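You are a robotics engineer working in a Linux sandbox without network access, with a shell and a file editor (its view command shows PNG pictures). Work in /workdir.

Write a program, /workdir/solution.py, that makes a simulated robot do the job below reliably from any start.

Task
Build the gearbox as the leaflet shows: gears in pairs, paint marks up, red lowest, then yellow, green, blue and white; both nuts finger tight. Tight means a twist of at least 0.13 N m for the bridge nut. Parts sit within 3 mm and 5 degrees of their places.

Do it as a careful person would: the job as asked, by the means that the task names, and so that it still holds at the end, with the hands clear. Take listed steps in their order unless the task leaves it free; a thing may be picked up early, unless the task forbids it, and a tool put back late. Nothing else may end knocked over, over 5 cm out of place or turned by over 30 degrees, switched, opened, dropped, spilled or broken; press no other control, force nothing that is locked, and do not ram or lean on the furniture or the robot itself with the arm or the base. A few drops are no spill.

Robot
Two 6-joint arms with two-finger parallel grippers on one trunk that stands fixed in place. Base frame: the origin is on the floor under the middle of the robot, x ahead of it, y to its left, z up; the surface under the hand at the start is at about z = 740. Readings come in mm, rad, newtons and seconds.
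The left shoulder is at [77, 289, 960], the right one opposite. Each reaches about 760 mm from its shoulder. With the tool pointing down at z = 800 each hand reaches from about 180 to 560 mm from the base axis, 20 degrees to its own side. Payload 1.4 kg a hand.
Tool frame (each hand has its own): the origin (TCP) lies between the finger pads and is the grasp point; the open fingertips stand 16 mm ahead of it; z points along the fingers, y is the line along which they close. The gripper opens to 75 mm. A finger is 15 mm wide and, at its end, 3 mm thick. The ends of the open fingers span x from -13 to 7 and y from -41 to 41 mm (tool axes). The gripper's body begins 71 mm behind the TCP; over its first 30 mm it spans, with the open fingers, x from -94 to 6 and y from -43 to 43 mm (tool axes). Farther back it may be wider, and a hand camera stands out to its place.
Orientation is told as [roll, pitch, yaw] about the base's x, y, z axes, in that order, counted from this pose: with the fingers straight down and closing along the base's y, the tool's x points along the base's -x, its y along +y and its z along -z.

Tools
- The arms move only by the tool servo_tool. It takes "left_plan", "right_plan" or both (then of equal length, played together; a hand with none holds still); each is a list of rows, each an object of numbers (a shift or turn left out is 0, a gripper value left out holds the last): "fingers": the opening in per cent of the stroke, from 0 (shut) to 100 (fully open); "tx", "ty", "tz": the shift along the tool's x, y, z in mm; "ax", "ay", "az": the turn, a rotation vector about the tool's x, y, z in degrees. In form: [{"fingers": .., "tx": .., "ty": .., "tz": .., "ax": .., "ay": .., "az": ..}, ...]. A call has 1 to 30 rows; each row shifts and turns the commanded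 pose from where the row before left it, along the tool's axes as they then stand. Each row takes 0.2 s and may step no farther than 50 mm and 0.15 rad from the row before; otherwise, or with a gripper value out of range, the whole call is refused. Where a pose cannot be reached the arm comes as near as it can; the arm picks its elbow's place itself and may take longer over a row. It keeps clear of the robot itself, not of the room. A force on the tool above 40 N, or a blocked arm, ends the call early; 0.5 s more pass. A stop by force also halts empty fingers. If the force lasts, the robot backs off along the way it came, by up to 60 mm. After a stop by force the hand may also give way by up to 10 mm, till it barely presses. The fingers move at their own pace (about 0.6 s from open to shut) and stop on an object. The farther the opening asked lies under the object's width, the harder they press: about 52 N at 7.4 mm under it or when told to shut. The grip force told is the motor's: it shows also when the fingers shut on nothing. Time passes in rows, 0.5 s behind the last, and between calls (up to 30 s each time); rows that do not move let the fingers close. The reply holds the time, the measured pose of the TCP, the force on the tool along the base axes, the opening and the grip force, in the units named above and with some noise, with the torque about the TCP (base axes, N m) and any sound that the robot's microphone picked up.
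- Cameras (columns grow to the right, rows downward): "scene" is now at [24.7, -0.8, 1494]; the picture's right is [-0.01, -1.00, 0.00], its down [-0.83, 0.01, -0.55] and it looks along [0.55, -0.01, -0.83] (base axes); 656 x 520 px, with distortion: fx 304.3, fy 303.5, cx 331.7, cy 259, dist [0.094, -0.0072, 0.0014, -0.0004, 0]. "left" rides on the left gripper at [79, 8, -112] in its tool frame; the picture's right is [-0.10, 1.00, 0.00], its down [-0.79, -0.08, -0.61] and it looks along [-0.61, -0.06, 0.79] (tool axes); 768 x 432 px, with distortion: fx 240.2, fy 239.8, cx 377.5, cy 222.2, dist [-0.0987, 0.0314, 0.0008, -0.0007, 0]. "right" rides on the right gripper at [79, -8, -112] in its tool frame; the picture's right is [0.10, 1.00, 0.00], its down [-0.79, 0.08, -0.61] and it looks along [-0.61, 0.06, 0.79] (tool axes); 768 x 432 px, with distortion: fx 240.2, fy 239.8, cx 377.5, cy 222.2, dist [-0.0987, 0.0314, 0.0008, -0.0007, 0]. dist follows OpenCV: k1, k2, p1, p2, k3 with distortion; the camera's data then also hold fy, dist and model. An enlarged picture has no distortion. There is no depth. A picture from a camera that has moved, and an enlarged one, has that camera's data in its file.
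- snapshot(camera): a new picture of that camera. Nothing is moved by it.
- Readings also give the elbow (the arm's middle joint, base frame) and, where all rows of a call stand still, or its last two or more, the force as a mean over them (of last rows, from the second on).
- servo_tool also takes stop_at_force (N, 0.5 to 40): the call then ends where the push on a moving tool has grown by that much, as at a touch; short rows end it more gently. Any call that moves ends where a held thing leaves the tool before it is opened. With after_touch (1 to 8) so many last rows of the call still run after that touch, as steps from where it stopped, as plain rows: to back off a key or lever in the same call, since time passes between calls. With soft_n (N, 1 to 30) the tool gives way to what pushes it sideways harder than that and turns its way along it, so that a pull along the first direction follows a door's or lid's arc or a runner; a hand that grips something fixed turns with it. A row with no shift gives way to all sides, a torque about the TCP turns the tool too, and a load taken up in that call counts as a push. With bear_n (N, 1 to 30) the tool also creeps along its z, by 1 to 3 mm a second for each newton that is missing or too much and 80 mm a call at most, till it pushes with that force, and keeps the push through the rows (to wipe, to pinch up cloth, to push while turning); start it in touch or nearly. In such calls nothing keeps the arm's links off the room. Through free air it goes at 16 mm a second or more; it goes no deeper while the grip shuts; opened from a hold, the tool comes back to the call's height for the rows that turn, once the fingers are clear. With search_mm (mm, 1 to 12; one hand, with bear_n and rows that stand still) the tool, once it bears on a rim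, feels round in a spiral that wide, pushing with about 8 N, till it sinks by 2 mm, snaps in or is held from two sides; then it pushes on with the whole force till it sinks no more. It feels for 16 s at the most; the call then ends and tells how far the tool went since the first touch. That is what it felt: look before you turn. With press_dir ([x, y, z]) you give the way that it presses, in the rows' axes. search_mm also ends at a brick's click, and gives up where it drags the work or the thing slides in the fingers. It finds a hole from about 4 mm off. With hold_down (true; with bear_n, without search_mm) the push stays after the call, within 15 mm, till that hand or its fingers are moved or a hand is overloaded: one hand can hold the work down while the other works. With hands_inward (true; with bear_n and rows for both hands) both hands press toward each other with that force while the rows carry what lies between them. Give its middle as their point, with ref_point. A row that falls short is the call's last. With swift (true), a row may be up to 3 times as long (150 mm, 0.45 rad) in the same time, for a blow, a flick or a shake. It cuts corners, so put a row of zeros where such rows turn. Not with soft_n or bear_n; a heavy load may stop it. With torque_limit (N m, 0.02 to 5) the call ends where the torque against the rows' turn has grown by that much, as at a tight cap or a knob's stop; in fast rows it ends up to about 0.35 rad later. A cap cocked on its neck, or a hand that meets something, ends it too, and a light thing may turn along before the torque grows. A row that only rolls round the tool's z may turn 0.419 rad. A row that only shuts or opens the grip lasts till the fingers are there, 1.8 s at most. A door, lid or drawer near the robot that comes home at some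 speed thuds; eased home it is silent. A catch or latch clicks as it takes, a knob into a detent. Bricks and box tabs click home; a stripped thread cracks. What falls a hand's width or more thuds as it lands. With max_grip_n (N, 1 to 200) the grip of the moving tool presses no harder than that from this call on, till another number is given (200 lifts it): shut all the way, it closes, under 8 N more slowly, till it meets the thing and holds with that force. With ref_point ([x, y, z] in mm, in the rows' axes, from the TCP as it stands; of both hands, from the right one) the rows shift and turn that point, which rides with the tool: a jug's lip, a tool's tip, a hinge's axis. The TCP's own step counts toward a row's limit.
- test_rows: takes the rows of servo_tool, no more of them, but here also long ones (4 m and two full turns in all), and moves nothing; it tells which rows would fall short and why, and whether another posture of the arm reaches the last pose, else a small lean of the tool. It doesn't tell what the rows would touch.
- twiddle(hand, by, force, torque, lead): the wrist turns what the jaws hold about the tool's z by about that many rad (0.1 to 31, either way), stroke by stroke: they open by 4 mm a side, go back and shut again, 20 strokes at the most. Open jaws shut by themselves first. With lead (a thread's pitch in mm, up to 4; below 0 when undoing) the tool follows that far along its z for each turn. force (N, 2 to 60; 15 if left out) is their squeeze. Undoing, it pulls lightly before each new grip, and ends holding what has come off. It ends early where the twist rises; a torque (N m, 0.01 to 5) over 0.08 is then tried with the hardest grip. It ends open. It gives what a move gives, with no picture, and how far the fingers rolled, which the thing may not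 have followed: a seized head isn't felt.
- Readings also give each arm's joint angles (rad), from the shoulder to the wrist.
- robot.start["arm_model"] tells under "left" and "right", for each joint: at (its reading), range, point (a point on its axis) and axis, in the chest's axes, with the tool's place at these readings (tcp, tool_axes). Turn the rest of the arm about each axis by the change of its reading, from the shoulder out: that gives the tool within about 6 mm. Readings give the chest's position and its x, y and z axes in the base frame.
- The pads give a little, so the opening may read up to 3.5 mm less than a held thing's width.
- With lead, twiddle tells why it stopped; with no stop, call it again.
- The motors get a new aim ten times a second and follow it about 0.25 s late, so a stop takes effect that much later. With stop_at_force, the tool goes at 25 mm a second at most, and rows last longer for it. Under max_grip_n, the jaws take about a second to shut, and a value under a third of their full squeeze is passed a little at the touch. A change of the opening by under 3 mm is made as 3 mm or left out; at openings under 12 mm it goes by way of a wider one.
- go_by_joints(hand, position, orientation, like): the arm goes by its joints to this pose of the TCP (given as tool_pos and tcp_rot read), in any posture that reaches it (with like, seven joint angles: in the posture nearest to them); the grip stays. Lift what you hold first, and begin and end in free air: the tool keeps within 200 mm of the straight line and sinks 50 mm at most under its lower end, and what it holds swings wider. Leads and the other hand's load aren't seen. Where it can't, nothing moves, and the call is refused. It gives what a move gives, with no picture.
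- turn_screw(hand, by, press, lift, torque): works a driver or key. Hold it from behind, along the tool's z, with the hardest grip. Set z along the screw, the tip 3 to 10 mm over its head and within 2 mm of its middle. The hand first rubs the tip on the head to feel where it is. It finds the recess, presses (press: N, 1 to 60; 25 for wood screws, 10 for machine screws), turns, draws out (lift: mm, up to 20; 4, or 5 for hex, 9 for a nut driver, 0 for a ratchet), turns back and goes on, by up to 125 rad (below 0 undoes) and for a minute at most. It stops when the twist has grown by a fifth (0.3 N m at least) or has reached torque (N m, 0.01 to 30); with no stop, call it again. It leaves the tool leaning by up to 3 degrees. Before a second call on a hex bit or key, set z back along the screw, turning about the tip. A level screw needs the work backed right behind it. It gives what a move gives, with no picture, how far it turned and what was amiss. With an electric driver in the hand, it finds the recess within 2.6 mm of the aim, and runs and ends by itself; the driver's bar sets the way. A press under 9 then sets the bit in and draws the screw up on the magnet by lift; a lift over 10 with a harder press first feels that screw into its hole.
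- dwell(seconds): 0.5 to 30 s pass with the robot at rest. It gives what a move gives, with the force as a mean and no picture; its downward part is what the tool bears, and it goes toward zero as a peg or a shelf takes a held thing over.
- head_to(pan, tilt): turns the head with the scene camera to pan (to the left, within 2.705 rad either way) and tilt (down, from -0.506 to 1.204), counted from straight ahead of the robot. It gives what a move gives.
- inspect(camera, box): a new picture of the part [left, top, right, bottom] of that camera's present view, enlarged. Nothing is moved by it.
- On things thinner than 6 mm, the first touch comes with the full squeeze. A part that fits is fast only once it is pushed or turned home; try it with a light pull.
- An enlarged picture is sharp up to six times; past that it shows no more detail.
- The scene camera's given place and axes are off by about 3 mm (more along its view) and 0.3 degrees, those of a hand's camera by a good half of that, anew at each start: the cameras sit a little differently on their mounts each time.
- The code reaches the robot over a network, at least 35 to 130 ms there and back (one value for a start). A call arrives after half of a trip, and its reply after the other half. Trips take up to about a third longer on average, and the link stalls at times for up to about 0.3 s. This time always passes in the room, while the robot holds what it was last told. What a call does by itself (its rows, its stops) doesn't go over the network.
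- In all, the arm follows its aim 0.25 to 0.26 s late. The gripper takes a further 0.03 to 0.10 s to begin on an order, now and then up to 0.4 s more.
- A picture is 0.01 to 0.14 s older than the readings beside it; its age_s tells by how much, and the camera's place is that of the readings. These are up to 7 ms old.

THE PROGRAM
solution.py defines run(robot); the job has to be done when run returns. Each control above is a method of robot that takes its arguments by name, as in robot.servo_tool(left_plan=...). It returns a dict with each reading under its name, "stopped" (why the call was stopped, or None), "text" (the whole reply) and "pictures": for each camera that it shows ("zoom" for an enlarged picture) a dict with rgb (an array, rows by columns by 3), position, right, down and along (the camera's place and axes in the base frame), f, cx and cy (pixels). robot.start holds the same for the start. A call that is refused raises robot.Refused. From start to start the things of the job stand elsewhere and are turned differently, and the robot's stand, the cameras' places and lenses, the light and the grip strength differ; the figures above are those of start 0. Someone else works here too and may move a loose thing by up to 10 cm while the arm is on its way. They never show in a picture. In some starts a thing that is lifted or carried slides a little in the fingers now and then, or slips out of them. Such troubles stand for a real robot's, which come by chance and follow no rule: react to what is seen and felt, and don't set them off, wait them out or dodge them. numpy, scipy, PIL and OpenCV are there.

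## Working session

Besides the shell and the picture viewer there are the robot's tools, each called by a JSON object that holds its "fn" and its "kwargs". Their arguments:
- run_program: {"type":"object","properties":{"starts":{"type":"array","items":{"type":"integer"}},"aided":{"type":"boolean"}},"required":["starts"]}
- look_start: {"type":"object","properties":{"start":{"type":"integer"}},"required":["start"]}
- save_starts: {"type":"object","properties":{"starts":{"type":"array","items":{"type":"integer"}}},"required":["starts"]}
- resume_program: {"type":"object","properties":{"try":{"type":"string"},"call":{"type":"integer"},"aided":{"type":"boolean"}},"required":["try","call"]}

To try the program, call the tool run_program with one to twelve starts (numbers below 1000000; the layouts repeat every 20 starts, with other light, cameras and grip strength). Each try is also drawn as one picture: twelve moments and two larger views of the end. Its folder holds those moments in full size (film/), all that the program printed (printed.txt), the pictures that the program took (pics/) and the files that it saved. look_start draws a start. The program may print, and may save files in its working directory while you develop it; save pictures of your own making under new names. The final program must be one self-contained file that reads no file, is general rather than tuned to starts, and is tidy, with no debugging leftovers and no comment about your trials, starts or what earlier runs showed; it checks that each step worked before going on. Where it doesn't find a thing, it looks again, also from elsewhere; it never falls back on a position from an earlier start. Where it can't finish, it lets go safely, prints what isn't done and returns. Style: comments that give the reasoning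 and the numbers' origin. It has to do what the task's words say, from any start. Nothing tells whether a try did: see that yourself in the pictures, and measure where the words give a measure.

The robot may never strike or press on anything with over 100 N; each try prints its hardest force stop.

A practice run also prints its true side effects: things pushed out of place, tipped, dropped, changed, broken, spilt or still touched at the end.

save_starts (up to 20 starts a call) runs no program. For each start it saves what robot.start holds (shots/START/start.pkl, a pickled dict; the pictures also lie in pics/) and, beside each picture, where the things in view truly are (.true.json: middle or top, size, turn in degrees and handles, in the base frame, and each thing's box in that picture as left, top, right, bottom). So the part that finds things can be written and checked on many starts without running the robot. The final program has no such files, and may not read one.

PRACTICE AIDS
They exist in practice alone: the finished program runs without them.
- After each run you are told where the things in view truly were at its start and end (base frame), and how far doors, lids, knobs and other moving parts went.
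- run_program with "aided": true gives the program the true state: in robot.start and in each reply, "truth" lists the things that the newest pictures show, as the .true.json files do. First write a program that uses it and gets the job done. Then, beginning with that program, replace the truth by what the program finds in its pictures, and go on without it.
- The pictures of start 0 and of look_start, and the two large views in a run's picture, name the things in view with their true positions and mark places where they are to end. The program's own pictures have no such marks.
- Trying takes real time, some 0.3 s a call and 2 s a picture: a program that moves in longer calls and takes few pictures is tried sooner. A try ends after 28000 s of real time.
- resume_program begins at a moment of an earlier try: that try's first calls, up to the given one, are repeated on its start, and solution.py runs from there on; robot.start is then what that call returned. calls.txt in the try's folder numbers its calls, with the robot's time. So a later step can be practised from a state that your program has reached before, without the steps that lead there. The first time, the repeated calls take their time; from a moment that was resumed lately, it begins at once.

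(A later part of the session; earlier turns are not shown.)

```bash
cd /workdir && cat src/55_room.py src/60_bench.py
```

```text
# ------------------------------------------------------------------------------------------------
# Keeping clear.  What stands on the mat is a list of upright cylinders (x, y, radius, top), and
# what moves is a cloud of spheres (x, y, z, radius).
# ------------------------------------------------------------------------------------------------
EMPTY = np.zeros((0, 4))


def spheres_along(a, b, radius, pitch=7.0):
    a, b = np.asarray(a, float), np.asarray(b, float)
    return np.linspace(np.r_[a, radius], np.r_[b, radius], int(norm(b - a) / pitch) + 2)


@lru_cache(maxsize=64)
def hand_spheres(gap, side):
    """The hand in the tool's axes, measured in the other hand's pictures: the fingers, which widen
    and thicken toward the body, the body's face, its motor, and the camera on its bar."""
    cloud = []
    for back, sign in product(np.linspace(0, 78, 13), (-1, 1)):
        far, thick = np.interp(back, (0, 42, 58, 66), (-5, -43, -70, -100)), 3 + back / 3
        for y in (gap / 2, gap / 2 + thick):
            cloud.append(spheres_along((7, sign * y, 16 - back), (far, sign * y, 16 - back), 0))
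    cloud += [spheres_along((5, y, -67), (-92, y, -67), 5) for y in np.linspace(-38, 38, 11)]
    cloud += [spheres_along((-44, 0, -95), (-44, 0, -190), 32, 15),
              spheres_along((0, 8 * side, -123), (88, 8 * side, -123), 8),
              spheres_along((86, 8 * side, -120), (90, 8 * side, -124), 19)]
    return np.vstack(cloud)


def placed(spheres, p, R):
    return np.c_[p + spheres[:, :3] @ R.T, spheres[:, 3]]


def points_of(blocks):
    """Points on the sides and faces of these blocks, as spheres of no size."""
    cloud = []
    for y, radius, low, high in blocks:
        sides = product([radius], np.linspace(low, high, int((high - low) / 15) + 2))
        for r, z in (*sides, *product(np.arange(0.1, radius - 4, 9), (low, high))):
            cloud.append(vec(0, y, z) + r * heading(np.arange(0, 2 * np.pi, 8 / r)))
    return np.pad(np.vstack(cloud), ((0, 0), (0, 1)))


def cylinders_of(blocks, pose):
    """Cylinders that hold these blocks; blocks that lie or lean are covered by many thin ones."""
    if abs(pose.axis[2]) > 0.99:
        return [(*pose.point((0, y, high))[:2], radius, max(pose.point([(0, y, low), (0, y, high)])[:, 2]))
                for y, radius, low, high in blocks]
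    return [(x, y, 2, z + 1) for x, y, z in pose.point(points_of(blocks)[:, :3])]


def distance(spheres, cylinders):
    """The least distance between a cloud and the cylinders; below 0 where they overlap."""
    aside = np.linalg.norm(spheres[:, None, :2] - cylinders[:, :2], axis=2) - cylinders[:, 2]
    above = spheres[:, 2:3] - cylinders[:, 3]
    apart = np.hypot(np.maximum(aside, 0), np.maximum(above, 0)) + np.minimum(np.maximum(aside, above), 0)
    return float(np.min(apart - spheres[:, 3:]))


def clearance(arm, poses, gap, cylinders, cargo=EMPTY, bend=0.7, floor=-np.inf):
    """How near hand, forearm and cargo come to the cylinders in these poses; -inf out of reach.
    It looks no further once the room is under `floor`."""
    least, links, hand = np.inf, None, np.vstack([hand_spheres(round(gap), arm.side), cargo])
    for p, R in poses:
        links = arm.links_for(p, R, links, bend)
        if links is None:
            return -np.inf
        elbow, wrist = arm.links.frames(links)[2][2:4]
        motors = spheres_along(p + R @ vec(-44, 0, -166), wrist, 50, 25)
        cloud = np.vstack([placed(hand, p, R), motors, spheres_along(elbow, wrist, 45, 30)])
        least = min(least, distance(cloud, cylinders))
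        if least < floor:
            break
    return least


def detours(p0, R0, p, R):
    """Ways between two poses as lists of legs, the shortest first: straight, over what is between
    them, or round it on the near or the far side."""
    ways = []
    for option in product((0, 15, 30, 50, 80, 120, 170, 230), (0, -60, -130, 60, 120), (0, 0.5), (0, -0.5, 0.5)):
        rise, aside, arch, early = option
        a, b = (at_height(end, max(end[2], min(p0[2], p[2]) + rise)) for end in (p0, p))
        via = (a + b) / 2 + vec(aside, 0, arch * abs(a[2] - b[2])), turn((0.5 + early) * turn_of(R @ R0.T)) @ R0
        corners = [(p0, R0), (a, R0), via, (b, R), (p, R)] if any(option) else [(p0, R0), (p, R)]
        legs = [(a, b) for a, b in zip(corners, corners[1:]) if norm(a[0] - b[0]) + norm(a[1] - b[1]) > 1e-3]
        ways.append((sum(norm(a[0] - b[0]) for a, b in legs) + 20 * abs(early), legs))
    return [legs for _, legs in sorted(ways, key=lambda way: way[0])]


def route(arm, p, R, gap, cylinders, cargo):
    """Poses that lead to p, R by the shortest way that has room to spare, else by the roomiest."""
    bend = min(0.55, (arm.posture.q + arm.deviation(arm.posture))[2] - 0.15)     # it may begin stretched
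    room_at = lambda poses, floor: clearance(arm, poses, gap, cylinders, cargo, bend, floor)
    ends = min(room_at([end], -np.inf) for end in (arm.goal, (p, R)))    # no way has more room
    most, best = min(0, ends - 3), None
    for legs in detours(*arm.goal, p, R):
        room = room_at([pose for a, b in legs for pose in arm.poses_to(*b, 12, a)], most + 0.5)
        if room > most + 0.5:
            most, best = room, [pose for a, b in legs for pose in arm.poses_to(*b, 30, a)] or [(p, R)]
        if most > min(18, ends - 2):
            break
    if best is None:
        raise Trouble(f"the {arm.name} hand finds no free way")
    return best


# ------------------------------------------------------------------------------------------------
# The bench: the robot with what it knows of the things before it.
# ------------------------------------------------------------------------------------------------
# The base's plate and the feet of its posts, as blocks.
BASE_BLOCKS = ([(y, radius, 0, 6) for y, radius in ((0, 58), (62, 45), (-40, 42), (95, 35))]
               + [(y, radius, 0, top) for y in STUD_AT.values() for radius, top in ((27, 6), (16, 22))])
# Poses of the left hand (the right one's are mirrored): x, y, z, yaw, lean, roll.  The tour covers the
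# reach in which the work is done and turns every joint widely, while neighbouring pictures still
# share most of their view.  The lookouts show the mat, also behind the gearbox.
TOUR = [(330, 250, 1000, -0.3, 0.0, 0.0), (400, 300, 995, -0.7, 0.2, 0.15),
        (480, 250, 995, -0.9, 0.45, 0.0), (510, 200, 995, -0.3, 0.5, -0.15),
        (460, 60, 1000, -0.55, 0.5, 0.0), (400, 20, 1000, 0.0, 0.35, 0.15),
        (350, 0, 995, 0.4, 0.15, 0.0), (330, 100, 1060, -0.2, 0.3, -0.2),
        (260, 150, 1000, -0.6, -0.1, 0.0), (270, 40, 900, 0.0, 0.1, 0.1),
        (290, 120, 860, -0.4, 0.4, 0.0), (280, 280, 860, -0.2, 0.1, -0.2),
        (300, 380, 900, -0.8, 0.3, 0.2), (300, 350, 1000, 0.2, 0.0, 0.0)]
LOOKOUTS = [(490, 230, 975, -0.9, 0.3, 0.0), (440, 150, 975, 0.5, 0.2, 0.0)]
VIEWPOINTS = [(0.0, 0.0), (0.45, 0.8), (0.45, -0.8)]     # lean and yaw: from above, and from each side


def mirrored(arm, x, y, z, yaw, lean, roll):
    return vec(x, arm.side * y, z), tool_axes(arm.side * yaw, lean) @ turn(vec(arm.side * roll, 0, 0))


def line_through(small, large):
    """The base's axes, from a point on its thin side and one on its thick side."""
    return turn(np.arctan2(large[0] - small[0], small[1] - large[1]) * UP)


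class Bench:
    def __init__(self, robot):
        self.robot, self.kit = robot, Kit()
        self.arms, self.calibrated = [], False
        self.reference = None        # the last tiles in which every part was accounted for

    # -- where things are
    def base(self):
        """The base's pose by its studs: its place by the better seen, its line by both."""
        R = line_through(*(stud.pose.p for stud in self.kit.studs))
        stud = min(self.kit.studs, key=lambda stud: np.trace(stud.pose.cov[:3, :3]))
        return Pose(stud.pose.p - R @ vec(0, stud.station, stud.height), R)

    def seat(self, part):
        """The pose that a part is to have in the gearbox."""
        base = self.base()
        below, level = (part.onto.pose.p, part.onto.level) if part.onto else (base.p, MAT)
        return Pose(below + (part.level - level) * UP, base.R)

    def cylinders(self, *without):
        found = [(0, 0, 1000, MAT - 15)]         # the table, told low: the fingers may come near it
        found += [(*shaft.first_seen[:2], 17, MAT + 21)      # the cups that the shafts stand in
                  for shaft in self.kit.shafts if shaft.first_seen is not None]
        if self.kit.studs[0].pose:
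            found += cylinders_of(BASE_BLOCKS, self.base())
        for part in self.kit.parts:
            if part.pose and part not in without:
                found += cylinders_of(part.blocks, part.pose)
        return np.array(found)

    # -- moving about
    def around(self, arm):
        """What an arm has to keep clear of, and the cargo that it has to keep clear."""
        if not arm.held:
            return self.cylinders(), EMPTY
        return self.cylinders(arm.held.part), placed(points_of(arm.held.part.blocks), arm.held.pose.p, arm.held.pose.R)

    def travel(self, arm, p, R, opening=None, learn=0.6):
        """Takes the hand, and what it holds, to a pose by a free way."""
        arm.follow(route(arm, p, R, max(arm.gap, opening or 0), *self.around(arm)), opening, learn)

    def park(self, arm):
        self.travel(arm, *arm.parking, learn=0.0)
        arm.anchor()

    # -- looking round
    def in_sight(self, view, point, *without):
        """Whether no other known thing stands at a point, or between it and a camera."""
        return distance(spheres_along(point - 4 * UP, view.pos, 2, 4), self.cylinders(*without)) > 0

    def still_there(self, part, tiles):
        """False unless a part shows where it was, or is hidden there."""
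        if part.pose is None:
            return False
        view = min(tiles, key=lambda tile: abs(np.mean(tile[1][2:]) - part.pose.p[1]))[0]
        if not part.placed and not self.in_sight(view, part.pose.p, part):
            return True
        pose = fit(part.outline(), view, Pose(part.pose.p, part.pose.R, (2.5, 2.5, 0.3), 0.005, 0.03))
        self.dev.append('%.2f' % likeness(part, view, pose))  # DEV
        return likeness(part, view, pose) > 0.25

    def looks(self):
        """Tiles of the whole table, from one place after another."""
        yield scene_tiles(self.robot, 2, 3)
        yield scene_tiles(self.robot, 2, 3, 0.35, 0.85)
        for arm in self.arms if self.calibrated else ():
            tiles = []
            for lookout in LOOKOUTS:
                self.travel(arm, *mirrored(arm, *lookout), opening=STROKE)
                tiles += hand_tiles(arm)
            self.park(arm)
            yield tiles

    def overlook(self, point, least_lean=0.0, aside=0.0):
        """Points a hand at a point from over the gearbox's height, and returns its arm."""
        options, cylinders = [], self.cylinders()
        over = lambda R: (point + R[:, 2] * (STUD_TOP + HOVER - point[2]) / R[2, 2], R)
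        for lean, arm in product([lean for lean in LEANS if lean >= least_lean], self.arms):
            room, yaw = best_yaw(arm, yaws_round(arm.bearing_of(point) + aside),
                                 lambda yaw: [over(tool_axes(yaw, lean))], STROKE, cylinders, point)
            options.append((room - 10 * lean + 0.01 * arm.side * point[1], room, arm, over(tool_axes(yaw, lean))))
        _, room, arm, pose = max(options, key=lambda option: option[0])
        if room < 0:
            raise Trouble("no hand reaches a place to look from")
        self.travel(arm, *pose, opening=STROKE)
        return arm

    def locate(self, part, changed):
        """Looks closely for a part, which may lie any way, where the table has changed and where the
        part was last seen.  Its empty place has changed too, so the farthest area comes first."""
        was, found = part.last_seen, [(0.3, None)]
        changed = sorted(changed, key=lambda area: -norm(middle_of(area) - was)) + [area_round([was], 20)]
        others = np.array([other.pose.point(other.centre) for other in self.kit.parts if other.pose])
        for viewpoint, area in product(VIEWPOINTS, changed):
            arm = self.overlook(middle_of(area), *viewpoint)
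            view = arm.look(list(product(area[:2] + vec(-25, 25), area[2:] + vec(-25, 25), (MAT, MAT + 40))))
            self.park(arm)
            for value, pose in search_fallen(part, view, area):      # it is hardly where another part is
                found.append((value * (1.0 if cdist([pose.point(part.centre)], others).min() > 10 else 0.6), pose))
            value, part.pose = max(found, key=lambda f: f[0])
            located(part, view, area, viewpoint, value)  # DEV
            if value > 0.45:     # a part gives 0.4 to 0.7, other things under 0.35
                break
        if part.pose and part.stands():
            part.pose = Pose(at_height(part.pose.p, MAT + part.height), turn(yaw_of(part.pose.R) * UP))

    def find_base(self, marks, tiles):
        """Finds the base by its two bearings or shafts, and puts all that is on it there."""
        for (small, _), (large, _) in product(*(search(mark, tiles) for mark in marks)):
            if abs(norm((small.p - large.p)[:2]) - SHAFT_AT[THIN]) < 3:
                R = line_through(small.p, large.p)
                for part in self.kit.parts:
                    if part.placed:
                        part.pose = Pose(at_height(large.p + part.station * R[:, 1], part.level), R, 3)
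                note('base found', large.p, np.degrees(yaw_of(R)))  # DEV
                return True
        return False

    def survey(self):
        """Makes sure that the base and the loose parts are where they were, for someone may move them,
        and looks for those that are not; a part that is not found has no pose.  The arms are parked."""
        marks = [shaft if shaft.placed else shaft.onto for shaft in self.kit.shafts]
        loose = [part for part in self.kit.order if not part.placed]
        tiles, looks = scene_tiles(self.robot, 1, 2), self.looks()
        self.dev = []  # DEV
        adrift = not all(self.still_there(mark, tiles) for mark in marks)
        for part in loose:       # one that has fallen is found first, for it may hide the others
            if not self.still_there(part, tiles):
                note('gone', part.name)  # DEV
                part.forget()
                if self.calibrated and part.last_seen is not None:
                    self.locate(part, changes(self.reference, tiles))
        note('there', ' '.join(self.dev), 'adrift' * adrift)  # DEV
        while (adrift or not all(part.pose for part in loose)) and (look := next(looks, None)):
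            adrift = adrift and not self.find_base(marks, look)
            for part in loose:
                if marks[0].pose and not part.pose:
                    part.pose = next((pose for pose, view in search(part, look) if self.in_sight(view, pose.p)), None)
                    if self.calibrated: note('found', part.name, part.pose and part.pose.p)  # DEV
        if not marks[0].pose:
            raise Trouble("the base is not to be found")
        if self.reference is None or all(part.pose for part in loose):
            self.reference = tiles

    # -- getting ready
    def prepare(self):
        """Finds the parts, and calibrates the arms."""
        self.arms = [Arm(self.robot, name) for name in ("left", "right")]
        for arm in self.arms:
            arm.anchor()
        self.survey()
        for part in self.kit.order:
            part.first_seen = part.pose.p if part.pose else None
        shots = [shot for arm in self.arms for shot in self.tour(arm)]
        adjust_bundle(shots, *match_corners([view for _, _, view in shots]))
        self.level_frame(shots)
        self.calibrated = True

    def tour(self, arm):
        """Takes an arm round its tour and returns its shots.  As yet the hand may be 20 mm from where
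        it is reckoned, so the low poses are raised till they have ample room."""
        shots = []
        for p, R in (mirrored(arm, *pose) for pose in TOUR):
            while p[2] < 980 and clearance(arm, arm.poses_to(p, R, 20), STROKE, self.cylinders(), bend=0.3) < 30:
                p = p + 20 * UP
                note('tour raised', p)  # DEV
            arm.go(p, R, step=35)
            view = arm.look()
            shots.append((arm, arm.posture, view))
        self.park(arm)
        return shots

    def move_frame(self, shift, R):
        for arm in self.arms:
            arm.links = arm.links.moved(shift, R)
            arm.moved_to(arm.posture.q)
            arm.goal = arm.p, arm.R

    def level_frame(self, shots):
        """Turns and shifts the arms' common frame, which the bundle adjustment leaves up to some degrees
        off, so that the gears lie where the survey has them: on a level mat."""
        # The TCP's readings are right to some millimetres, which is good enough to find the gears by.
        self.move_frame(*rigid_fit([arm.tool_pose(posture)[0] for arm, posture, _ in shots],
                                   [arm.chain.pose(posture.q)[0] for arm, posture, _ in shots]))
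        seen = {}
        for arm in self.arms:
            for lookout in LOOKOUTS:
                self.travel(arm, *mirrored(arm, *lookout))
                for gear in self.kit.gears:
                    if gear.pose and arm.side * gear.pose.p[1] > 0 and arm.sees(gear.pose.p):
                        prior = seen.get(gear, Pose(gear.pose.p, shift=(7, 7, 4))).loosened(0.5, 0.01)
                        pose, view = observe(arm, gear.shape, prior)
                        note(gear.name, '%.2f' % likeness(gear, view, pose, True), pose.p - gear.pose.p, np.degrees(turn_of(pose.R)))  # DEV
                        if likeness(gear, view, pose, by_teeth=True) > 0.3:
                            seen[gear] = pose
            self.park(arm)
        if len(seen) < 5:
            raise Trouble("the hand cameras show too few gears to level the frame by")
        shift, R = rigid_fit([pose.p for pose in seen.values()], [gear.pose.p for gear in seen])
        self.move_frame(shift, R)
        note('level', np.degrees(turn_of(R)), np.array([shift + R @ pose.p - gear.pose.p for gear, pose in seen.items()]).T)  # DEV
```

```bash
cd /workdir && cat src/65_handling.py src/67_righting.py
```

```text
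# ------------------------------------------------------------------------------------------------
# Taking hold of a part and bringing it somewhere.
# ------------------------------------------------------------------------------------------------
FINGER_CORNER = vec(7, 0, 16)       # the fingertips' lowest point when the tool leans forward
LEANS = (0.15, 0.25, 0.35, 0.45, 0.55, 0.65, 0.8)
HOVER = 35.0                        # from this high over its grip the camera sees a part well
ROOMY = 12.0                        # clearance beyond which nothing is gained


class Held:
    """A part in the fingers: its pose in the tool's axes, the fingers' gap, and the pose in which this
    hand can put it back, if it has one."""

    def __init__(self, part, pose, gap, home=None):
        self.part, self.pose, self.gap, self.home = part, pose, gap, home

    def tool_for(self, point, R):
        """The tool pose, as near as may be to the axes R, that has the part upright at a point."""
        R = swing(R @ self.pose.axis, UP) @ R
        return point - R @ self.pose.p, R


def grip_pose(part, R, point):
    """Where the tool goes to take an upright part with its top at a point: the fingertips' corner as
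    deep as the part allows, and up to 4 mm before its axis.  A nut's flats need all of that; on a
    round part it is less the more the tool leans, so that the pads meet it over their height."""
    before = 4.0 if part.kind == "nut" else min(4.0, 1.8 * abs(R[2, 2]) / (norm(R[:2, 2]) + 1e-6))
    return point - (part.depth - 0.3) * UP - R @ FINGER_CORNER + before * unit(R[:, 0] * [1, 1, 0]), R


def upright_grip(part, R):
    """A function of a part's pose that gives the grip with these axes, turned to a nut's flats."""
    to_flats = lambda pose: wrap(yaw_of(pose.R) - yaw_of(R), part.shape.period) if part.shape.period else 0
    return lambda pose: grip_pose(part, turn(to_flats(pose) * UP) @ R, pose.p)


def best_yaw(arm, yaws, poses_at, gap, cylinders, sight=None):
    """The first of these yaws at which the poses leave ample room, else the roomiest.  From the
    first pose, no post may stand between the camera and the point in `sight`."""
    best = (-np.inf, yaws[0])
    for yaw in yaws:
        poses = poses_at(yaw)
        room = min(clearance(arm, poses, gap, cylinders), ROOMY)
        if sight is not None:
            eye = poses[0][0] + poses[0][1] @ arm.mount[0]
            tall = cylinders[(cylinders[:, 3] > SHOULDER) & (np.linalg.norm(cylinders[:, :2] - sight[:2], axis=1) > 20)]
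            room -= 8 * (distance(spheres_along(eye, sight, 15), tall) < 0)
        best = max(best, (room, yaw), key=lambda b: b[0])
        if room == ROOMY:
            break
    return best


def yaws_round(yaw, part=None):
    """Yaws to try, the nearest to this one first.  A nut can only be taken by its flats."""
    if part is None or not part.shape.period:
        return yaw + np.array(sorted(np.arange(-5, 6) * 0.25, key=abs))
    first = wrap(yaw_of(part.pose.R) - yaw, part.shape.period)
    return yaw + np.array(sorted(first + part.shape.period * np.arange(-1, 2), key=abs))


def column(pose, heights, way=UP):
    """A tool pose raised by these heights, square to its closing line, so that the fingers pass freely."""
    p, R = pose
    return [(p + height * unit(way - (way @ R[:, 1]) * R[:, 1]), R) for height in heights]


def approach(arm, part, lean, others, target=None, heights=(HOVER, 15, 0)):
    """The room that an arm has, and the tool's axes, for taking an upright part where it stands, or
    for holding it at these heights over a target."""
    point, gap = (part.pose.p, part.width + 16) if target is None else (target, part.width + 10)
    room, yaw = best_yaw(arm, yaws_round(arm.bearing_of(point), part if target is None else None),
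                         lambda yaw: column(grip_pose(part, tool_axes(yaw, lean), point), heights),
                         gap, others, at_height(point, BEARING_TOP))
    return room, tool_axes(yaw, lean)


def plan(bench, part, target, heights):
    """An arm, and the tool's axes for taking a part and for holding it at these heights over a
    target.  Both have the same lean, the least that reaches, so that the part stays upright."""
    options, others = [], bench.cylinders(part)
    for lean, arm in product(LEANS, bench.arms):
        room, R = approach(arm, part, lean, others, target, heights)
        if room >= 0:
            room_to_take, R_pick = approach(arm, part, lean, others)
            room = min(room, room_to_take)
        if room >= 0:
            options.append((room - 10 * lean, arm, R_pick, R))
        if room > 6:
            break
    if not options:
        raise Trouble(f"no hand has room and reach for the {part.name}")
    best = max(options, key=lambda option: option[0])  # DEV
    note('plan', best[1].name, '%.1f' % best[0], 'lean %.2f' % np.arccos(-best[2][2, 2]), 'yaws', np.array([yaw_of(R) for R in best[2:]]))  # DEV
    return max(options, key=lambda option: option[0])[1:]


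def observe_held(arm, part, pose, swings):
    """Where a held part is.  The ends of a long one are looked at one by one, the nearer first."""
    ends = [(part.shape, np.zeros(3), np.eye(3))]
    if part.kind == "bridge":
        ends = [(BRIDGE_END, vec(0, y, 0), turn(np.pi * (y > 0) * UP)) for y in STUD_AT.values()]
        ends.sort(key=lambda end: pose.point(end[1]) @ arm.R[:, 2])
    elif part.kind == "shaft":
        ends.append((shaft_foot_shape(part.bore, 60), -SHAFT_LENGTH * UP, np.eye(3)))
    supports = []
    for shape, origin, R in ends:
        pose = observe(arm, shape, pose.at(origin, R), np.outer(swings, arm.R[:, 1]))[0].at(-origin @ R, R.T)
        supports.append(pose.support)
        pose, swings = pose.loosened(0.15, 0.01), (0,)
    pose.support = min(supports[0], 2 * supports[-1])        # the far end is harder to see
    return pose


def check_hold(arm):
    """Measures how the part lies in the fingers: it may have slid, or swung about the closing line."""
    held, arm.held = arm.held, None          # it does not hide itself
    part, tries = held.part, []
    for slide, swings in ((1.0, (0,)), (4.0, (0, -0.15, 0.15, -0.3, 0.3)), (8.0, (0, -0.2, 0.2, -0.45, 0.45))):
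        prior = Pose(held.pose.point(part.middle), held.pose.R, (slide, 1.0, slide), 0.012, 0.02)
        prior.cov[4, 4] += (0.03 * slide) ** 2
        tries.append(observe_held(arm, part, prior.at(-part.middle).moved(arm.p, arm.R), swings))
        if tries[-1].support > 0.5:
            break
    arm.held, pose = held, max(tries, key=lambda pose: pose.support).seen_from(arm.p, arm.R)
    if pose.support < 0.25:
        raise Trouble(f"the {part.name} does not lie in the fingers as it should")
    note('held', held.part.name, pose.p - held.pose.p, np.degrees(turn_of(pose.R @ held.pose.R.T)), 'gap', arm.gap)  # DEV
    held.pose = pose


def as_gripped(part, pose):
    """The pose (tool axes) that the pads bring a part into: its flanks flat on them, and midway."""
    period = np.pi if part.shape.period > np.pi else part.shape.period
    closing = pose.R[1]                      # the closing line in the part's axes
    angle = np.arctan2(closing[1], closing[0])
    if period:                               # a bar's flanks face its x, a nut's corners do
        angle -= wrap(angle - (period < np.pi) * period / 2, period)
    pose = pose.at(part.middle).moved(np.zeros(3), np.eye(3))
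    pose.R = swing(pose.R @ heading(angle), vec(0, 1, 0)) @ pose.R
    pose.p[1] = 0
    return pose.at(-part.middle)


def close_on(arm, part, width):
    arm.set_fingers(0)
    if abs(arm.gap - width + 1) > 1: note('closed', arm.gap, width)  # DEV
    if not width - 4 < arm.gap < width + 2:      # the pads give a little
        raise Trouble(f"the fingers did not get hold of the {part.name}")


def pick(bench, arm, part, grip, lift, width=None, opening=None):
    """Looks at a part from close by, takes it and lifts it; `grip` gives the tool's pose for it."""
    width = width or part.width
    opening = opening or min(width + 16, STROKE)
    bench.travel(arm, *column(grip(part.pose), [HOVER])[0], opening=opening)
    tilt = 0.012 if part.stands() else 0.03
    poses = column(grip(sight(arm, part, Pose(part.pose.p, part.pose.R, (5, 5, 80 * tilt), tilt, 0.04))), (10, 0))
    if clearance(arm, poses, opening, bench.cylinders(part), bend=0.55) < -4:
        raise Trouble(f"the hand has no room to take the {part.name} where it now is")
    p, R = poses[1]
    arm.go(*poses[0], step=8, learn=0.6)
    arm.go(p, step=4)
    if arm.p[2] > p[2] + 1:
        arm.go(p - 0.5 * UP, learn=0.6)
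    st(arm, 'at')  # DEV
    close_on(arm, part, width)
    pose = part.pose.seen_from(p, R) if part.overturned() else as_gripped(part, part.pose.seen_from(arm.p, arm.R))
    arm.held, arm.posture.load = Held(part, pose, arm.gap, pose.moved(p, R)), part.mass
    arm.go(p + lift * UP, step=8, learn=0.3)
    if not part.overturned():
        check_hold(arm)


def vantage(bench, arm, point, R, sights):
    """The tool pose, as near as may be to that which holds the part at this point, from which the
    camera sees all of the points in `sights` past the part."""
    lens, (shift, axes) = copy(arm.lens), arm.true_mount()
    ahead, aside = unit(-R[:, 0] * [1, 1, 0]), R[:, 1]
    steps = np.array(list(product(range(-60, 61, 10), range(-70, 71, 10), range(0, 51, 10))), float)
    for step in steps[np.argsort(np.linalg.norm(steps, axis=1), kind="stable")]:
        p, R = arm.held.tool_for(point + step @ [ahead, aside, UP], R)
        lens.pos, lens.R, lens.hand = p + R @ shift, R @ axes, (p, R, arm.gap, arm.held)
        if (lens.inside(lens.project(sights), 15).all() and not behind_hand(lens, sights).any()
                and clearance(arm, [(p, R)], arm.gap, *bench.around(arm)) > 8):
            note('vantage', step)  # DEV
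            return p, R
    raise Trouble(f"the camera cannot see past the {arm.held.part.name}")


def misses(arm):
    """How far the held part's leads are from where the last move was to bring them."""
    leads = arm.held.pose.point(arm.held.part.leads)
    return arm.p + leads @ arm.R.T - arm.goal[0] - leads @ arm.goal[1].T


def line_up(arm, point, R, high, low):
    """Brings the held part upright over a point.  Each move lands about half a millimetre off at
    random, so it tries till one lands well, a little lower each time, which keeps the joints'
    friction as it will be on the way down."""
    for height in np.linspace(high, low, 7):
        arm.go(*arm.held.tool_for(point + height * UP, R), step=8, learn=0.6)
        off = np.linalg.norm(misses(arm)[:, :2], axis=1).max()
        if off < 0.7:
            break
    note('line_up %.1f at %.0f' % (off, height))  # DEV


def lower(arm, point, R, step):
    """Takes the held part down to a point; returns by how much it stayed above it."""
    arm.go(*arm.held.tool_for(point, R), step=step)
    st(arm, 'lower')  # DEV
    return misses(arm)[:, 2].max()


def feel(arm, radius):
    """Takes a part that bears on a rim round a spiral, so that it finds its way in."""
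    (p, R), t = arm.goal, np.linspace(0, 1, 24)
    arm.follow([(p + offset, R) for offset in (*(radius * np.sqrt(t)[:, None] * heading(6 * np.pi * t)), 0)])
    st(arm, 'feel')  # DEV


def release(arm, rise, way=UP):
    """Opens the fingers a little, and takes the hand up and away."""
    arm.held, arm.posture.load = None, 0.0
    arm.set_fingers(arm.gap + 11)
    arm.go(*arm.goal)
    arm.go(*column(arm.goal, [rise], way)[0], step=12)


def free_spots(bench, part):
    """Where the part's top would be on those spots that have room for it: a shaft's in its cup, the
    others' between two places where rings have stood, which is sure to be on the mat."""
    if part.kind == "shaft":
        return [part.first_seen]
    others, cloud = bench.cylinders(part), points_of(part.blocks)
    spots = [ring.first_seen for ring in bench.kit.rings if ring.first_seen is not None]
    points = [at_height((a + b) / 2, MAT + part.height) for a, b in combinations_with_replacement(spots, 2)]
    return [point for point in points if distance(placed(cloud, point, np.eye(3)), others) > 12]


def set_down(bench, arm, pose):
    """Brings the held part to rest in a pose on the mat, or a shaft in its cup."""
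    R = pose.R @ arm.held.pose.R.T
    p = pose.p - R @ arm.held.pose.p
    bench.travel(arm, p + HOVER * UP, R)
    arm.go(p + 6 * UP, step=6)
    arm.go(p - 1.5 * UP, step=2)
    if misses(arm)[:, 2].max() > 10:
        feel(arm, 5)
    arm.held.part.pose = pose
    release(arm, HOVER)


def stand_up(bench, arm, point, R):
    """Stands the held part at a point, with the tool's axes as near as may be to R."""
    set_down(bench, arm, Pose(point, arm.held.tool_for(point, R)[1] @ arm.held.pose.R))


def put_back(bench, arm):
    """Puts a held part where this hand took it from, or else on a free spot."""
    if arm.held.home:
        return set_down(bench, arm, arm.held.home)
    part, lean = arm.held.part, np.arccos(-arm.held.pose.axis[2])
    for point in free_spots(bench, part):
        room, R = approach(arm, part, lean, bench.cylinders(part), point)
        if room > 6:
            return stand_up(bench, arm, point, R)
    raise Trouble(f"there is no spot to put the {part.name} down")


# ------------------------------------------------------------------------------------------------
# Taking up a part that has fallen.  One that leans is taken by its top as it is.  One that lies on
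# its side or its face is taken round the waist, and handed to the other hand with its top first.
# Grips are told here as the tool's pose in the part's own frame.
# ------------------------------------------------------------------------------------------------
PAD = vec(1, 0, 11)                  # the middle of the pads' ends, in the tool's axes
WAISTS = {"shaft": -SHAFT_LENGTH / 2, "ring": -6.0, "gear": -13.0, "nut": -12.0}     # the nut's is its flange
# Over the gearbox both wrists have the most freedom when the part's top points across the robot,
# level or a little up, and straight across or a little toward it: these two angles.
MEETING, MEETING_ANGLES = vec(450, 0, 1020), ((0.0, 0.0), (0.0, 0.5), (0.45, 0.5))
SPINS = np.arange(24) * np.pi / 12


def fixed(grip):
    """The function that gives the tool's pose for a grip from the part's pose."""
    return lambda pose: (pose.point(grip[0]), pose.R @ grip[1])


def top_grips(part, lean):
    return [grip_pose(part, tool_axes(spin, lean), np.zeros(3)) for spin in SPINS[::4 if part.kind == "nut" else 1]]


def waist_grips(part):
    """The width that the fingers meet, and the grips.  The pads bite into a gear as far as its pitch
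    circle; of one that is too wide they take the wall, with the tip of one finger in the bore."""
    outer = part.teeth - 0.8 if part.kind == "gear" else part.blocks[0, 1]
    width, waist, shifts = 2 * outer, WAISTS[part.kind], [0.0]
    if width > STROKE - 3:
        width, waist, shifts = outer - part.bore + 2, waist - 5, np.outer((1, -1), vec(0, (outer + part.bore - 2) / 2, 0))
    axes = [tool_axes(spin, lean) for spin, lean in product(SPINS, np.pi + 0.15 * np.arange(-13, 14))]
    return width, [(waist * UP - R @ (PAD + shift), R) for R, shift in product(axes, shifts)]


def ranked(arm, part, grips, width, others):
    """Those grips that an arm has reach and room for, with a merit for room and an easy posture."""
    options, gap = [], min(width + 16, STROKE)
    for grip in grips:
        p, R = fixed(grip)(part.pose)
        strain = norm(turn_of(R @ tool_axes(arm.bearing_of(p), 0.3).T))
        if R[2, 2] < -0.65 and strain < 1.9 and placed(hand_spheres(round(gap), arm.side), p, R)[:, 2].min() > MAT:
            room = min(clearance(arm, column((p, R), (HOVER, 15, 0)), gap, others), ROOMY)
            options += [(room - 4 * strain, grip)] if room > 0 else []
    return options


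def hands_apart(giver, taker, part, given, width, taken):
    """How near the hands come to each other, and to the taker's line of sight, with these two grips."""
    giving, eye = placed(hand_spheres(round(width), giver.side), *given), taken[0] + taken[1] @ taker.mount[0]
    taking = np.vstack([placed(hand_spheres(round(part.width + 12), taker.side), *pose) for pose in column(taken, (0, 20))]
                       + [spheres_along(eye + HOVER * UP, 15 * UP, 5)])
    return (cdist(giving[:, :3], taking[:, :3]) - giving[:, 3:] - taking[:, 3]).min()


def meetings(bench, giver, taker, part, given, width, lean):
    """The part's poses in the air at which the taker can get it by its top, each with that grip; the
    ones come first that keep the hands apart and the joints from their limits."""
    others, options = bench.cylinders(part), []
    tops = [(hands_apart(giver, taker, part, given, width, top), top) for top in top_grips(part, lean)]
    for (rise, back), spin in product(MEETING_ANGLES, SPINS):
        axis = vec(-np.sin(back), taker.side * np.cos(back), np.tan(rise))
        pose = Pose(MEETING, swing(UP, unit(axis)) @ turn(spin * UP))
        ease = giver.ease(*fixed(given)(pose))
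        if ease > 0 and clearance(giver, [fixed(given)(pose)], width, others) > 10:
            for apart, top in tops:
                poses = column(fixed(top)(pose), (0, 2 * HOVER), pose.axis)
                least = min(ease, *(taker.ease(*end) for end in poses)) if apart > 0 else 0
                if least > 0 and clearance(taker, poses, STROKE, others) > 10:
                    options.append((min(apart, 8) + 15 * min(least, 0.4), pose, top))
    return [option[1:] for option in sorted(options, key=lambda option: -option[0])]


def take_over(giver, taker, part, top):
    """Has the taker, which is lined up before the part, take it from the giver."""
    # Each arm errs in its own way, and the part may have swung between the giver's pads.
    waist, known = WAISTS[part.kind] * UP, giver.held.pose.moved(giver.p, giver.R)
    prior = Pose(known.point(waist), known.R, 4, 0.05, 0.1).at(-waist)
    pose = sight(taker, part, prior, part.shape, np.outer((0, 0.12, -0.12), giver.R[:, 1]))
    note('handed', pose.p - known.p, np.degrees(turn_of(pose.R @ known.R.T)))  # DEV
    for height, step in ((10, 8), (0, 4)):
        taker.go(*column(fixed(top)(pose), [height], pose.axis)[0], step=step, learn=0.6)
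    st(taker, 'at')  # DEV
    close_on(taker, part, part.width)
    taker.held, giver.held = Held(part, as_gripped(part, pose.seen_from(taker.p, taker.R)), taker.gap), None
    # The weight is shifted before the giver opens, or the soft arms would jump.
    for arm, load in ((taker, part.mass), (giver, 0.0)):
        arm.posture.load = load
        arm.go(*arm.goal)


def hand_over(bench, giver, taker, part, given, width, options):
    """Takes a part by its waist, and passes it to the taker at the first meeting that is to be reached."""
    pick(bench, giver, part, fixed(given), 45, width)
    for pose, top in options[:6]:
        with suppress(Trouble):
            far, near = column(fixed(top)(pose), (2 * HOVER, HOVER), pose.axis)
            ways = (route(giver, *fixed(given)(pose), width, *bench.around(giver)),
                    route(taker, *far, STROKE, bench.cylinders(part), EMPTY))
            break
    else:
        raise Trouble(f"the hands find no way to pass the {part.name} over")
    giver.follow(ways[0], learn=0.6)
    taker.follow(ways[1], part.width + 12, learn=0.6)
    try:
        taker.go(*near, step=10, learn=0.6)
        take_over(giver, taker, part, top)
    except Trouble:
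        if not taker.held:
            taker.set_fingers(part.width + 12)
            taker.go(*far, step=10)
        raise
    giver.set_fingers(width + 24)
    giver.go(giver.goal[0] - 45 * giver.R[:, 2], step=8)
    giver.go(giver.goal[0] - 50 * pose.axis, step=15)
    bench.park(giver)
    check_hold(taker)


def take_fallen(bench, part, target, heights):
    """Gets a fallen part into a hand that can hold it upright at these heights over a target.  Returns
    the arm and its axes for that."""
    others = bench.cylinders(part)
    # Each arm's leans that have room at the target, with its axes there.
    holds = {arm: [(lean, R) for lean in LEANS for room, R in [approach(arm, part, lean, others, target, heights)]
                   if room >= 0] for arm in bench.arms}
    if not part.overturned():
        options = [(merit - 5 * lean, arm, grip, R) for arm in bench.arms for lean, R in holds[arm]
                   for merit, grip in ranked(arm, part, top_grips(part, lean), part.width, others)]
        if options:
            _, arm, grip, R = max(options, key=lambda option: option[0])
            note('top grip', arm.name, '%.1f' % _, len(options))  # DEV
            pick(bench, arm, part, fixed(grip), 45)
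            return arm, R
    else:
        width, grips = waist_grips(part)
        # A hand that comes from the underside leaves the more room for the other.
        options = [(merit + 6 * grip[1][2, 2], giver, taker, grip) for giver, taker in (bench.arms, bench.arms[::-1])
                   if holds[taker] for merit, grip in ranked(giver, part, grips, width, others)]
        for _, giver, taker, grip in sorted(options, key=lambda option: -option[0])[:12]:
            lean, R = min(holds[taker], key=lambda hold: abs(hold[0] - 0.55))
            note('waist grip', giver.name, '%.1f' % _, len(options), lean, grip[1][:, 2], '%.0f' % time.process_time())  # DEV
            if found := meetings(bench, giver, taker, part, grip, width, lean):
                hand_over(bench, giver, taker, part, grip, width, found)
                return taker, R
    raise Trouble(f"no hand has room and reach for the {part.name} as it lies")


def fetch(bench, part, target, heights, lift):
    """Gets a part into a hand that can hold it upright at these heights over a target.  Returns the arm
    and its axes for that."""
    if not part.stands():
        return take_fallen(bench, part, target, heights)
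    arm, R_pick, R = plan(bench, part, target, heights)
    pick(bench, arm, part, upright_grip(part, R_pick), lift)
    return arm, R
```

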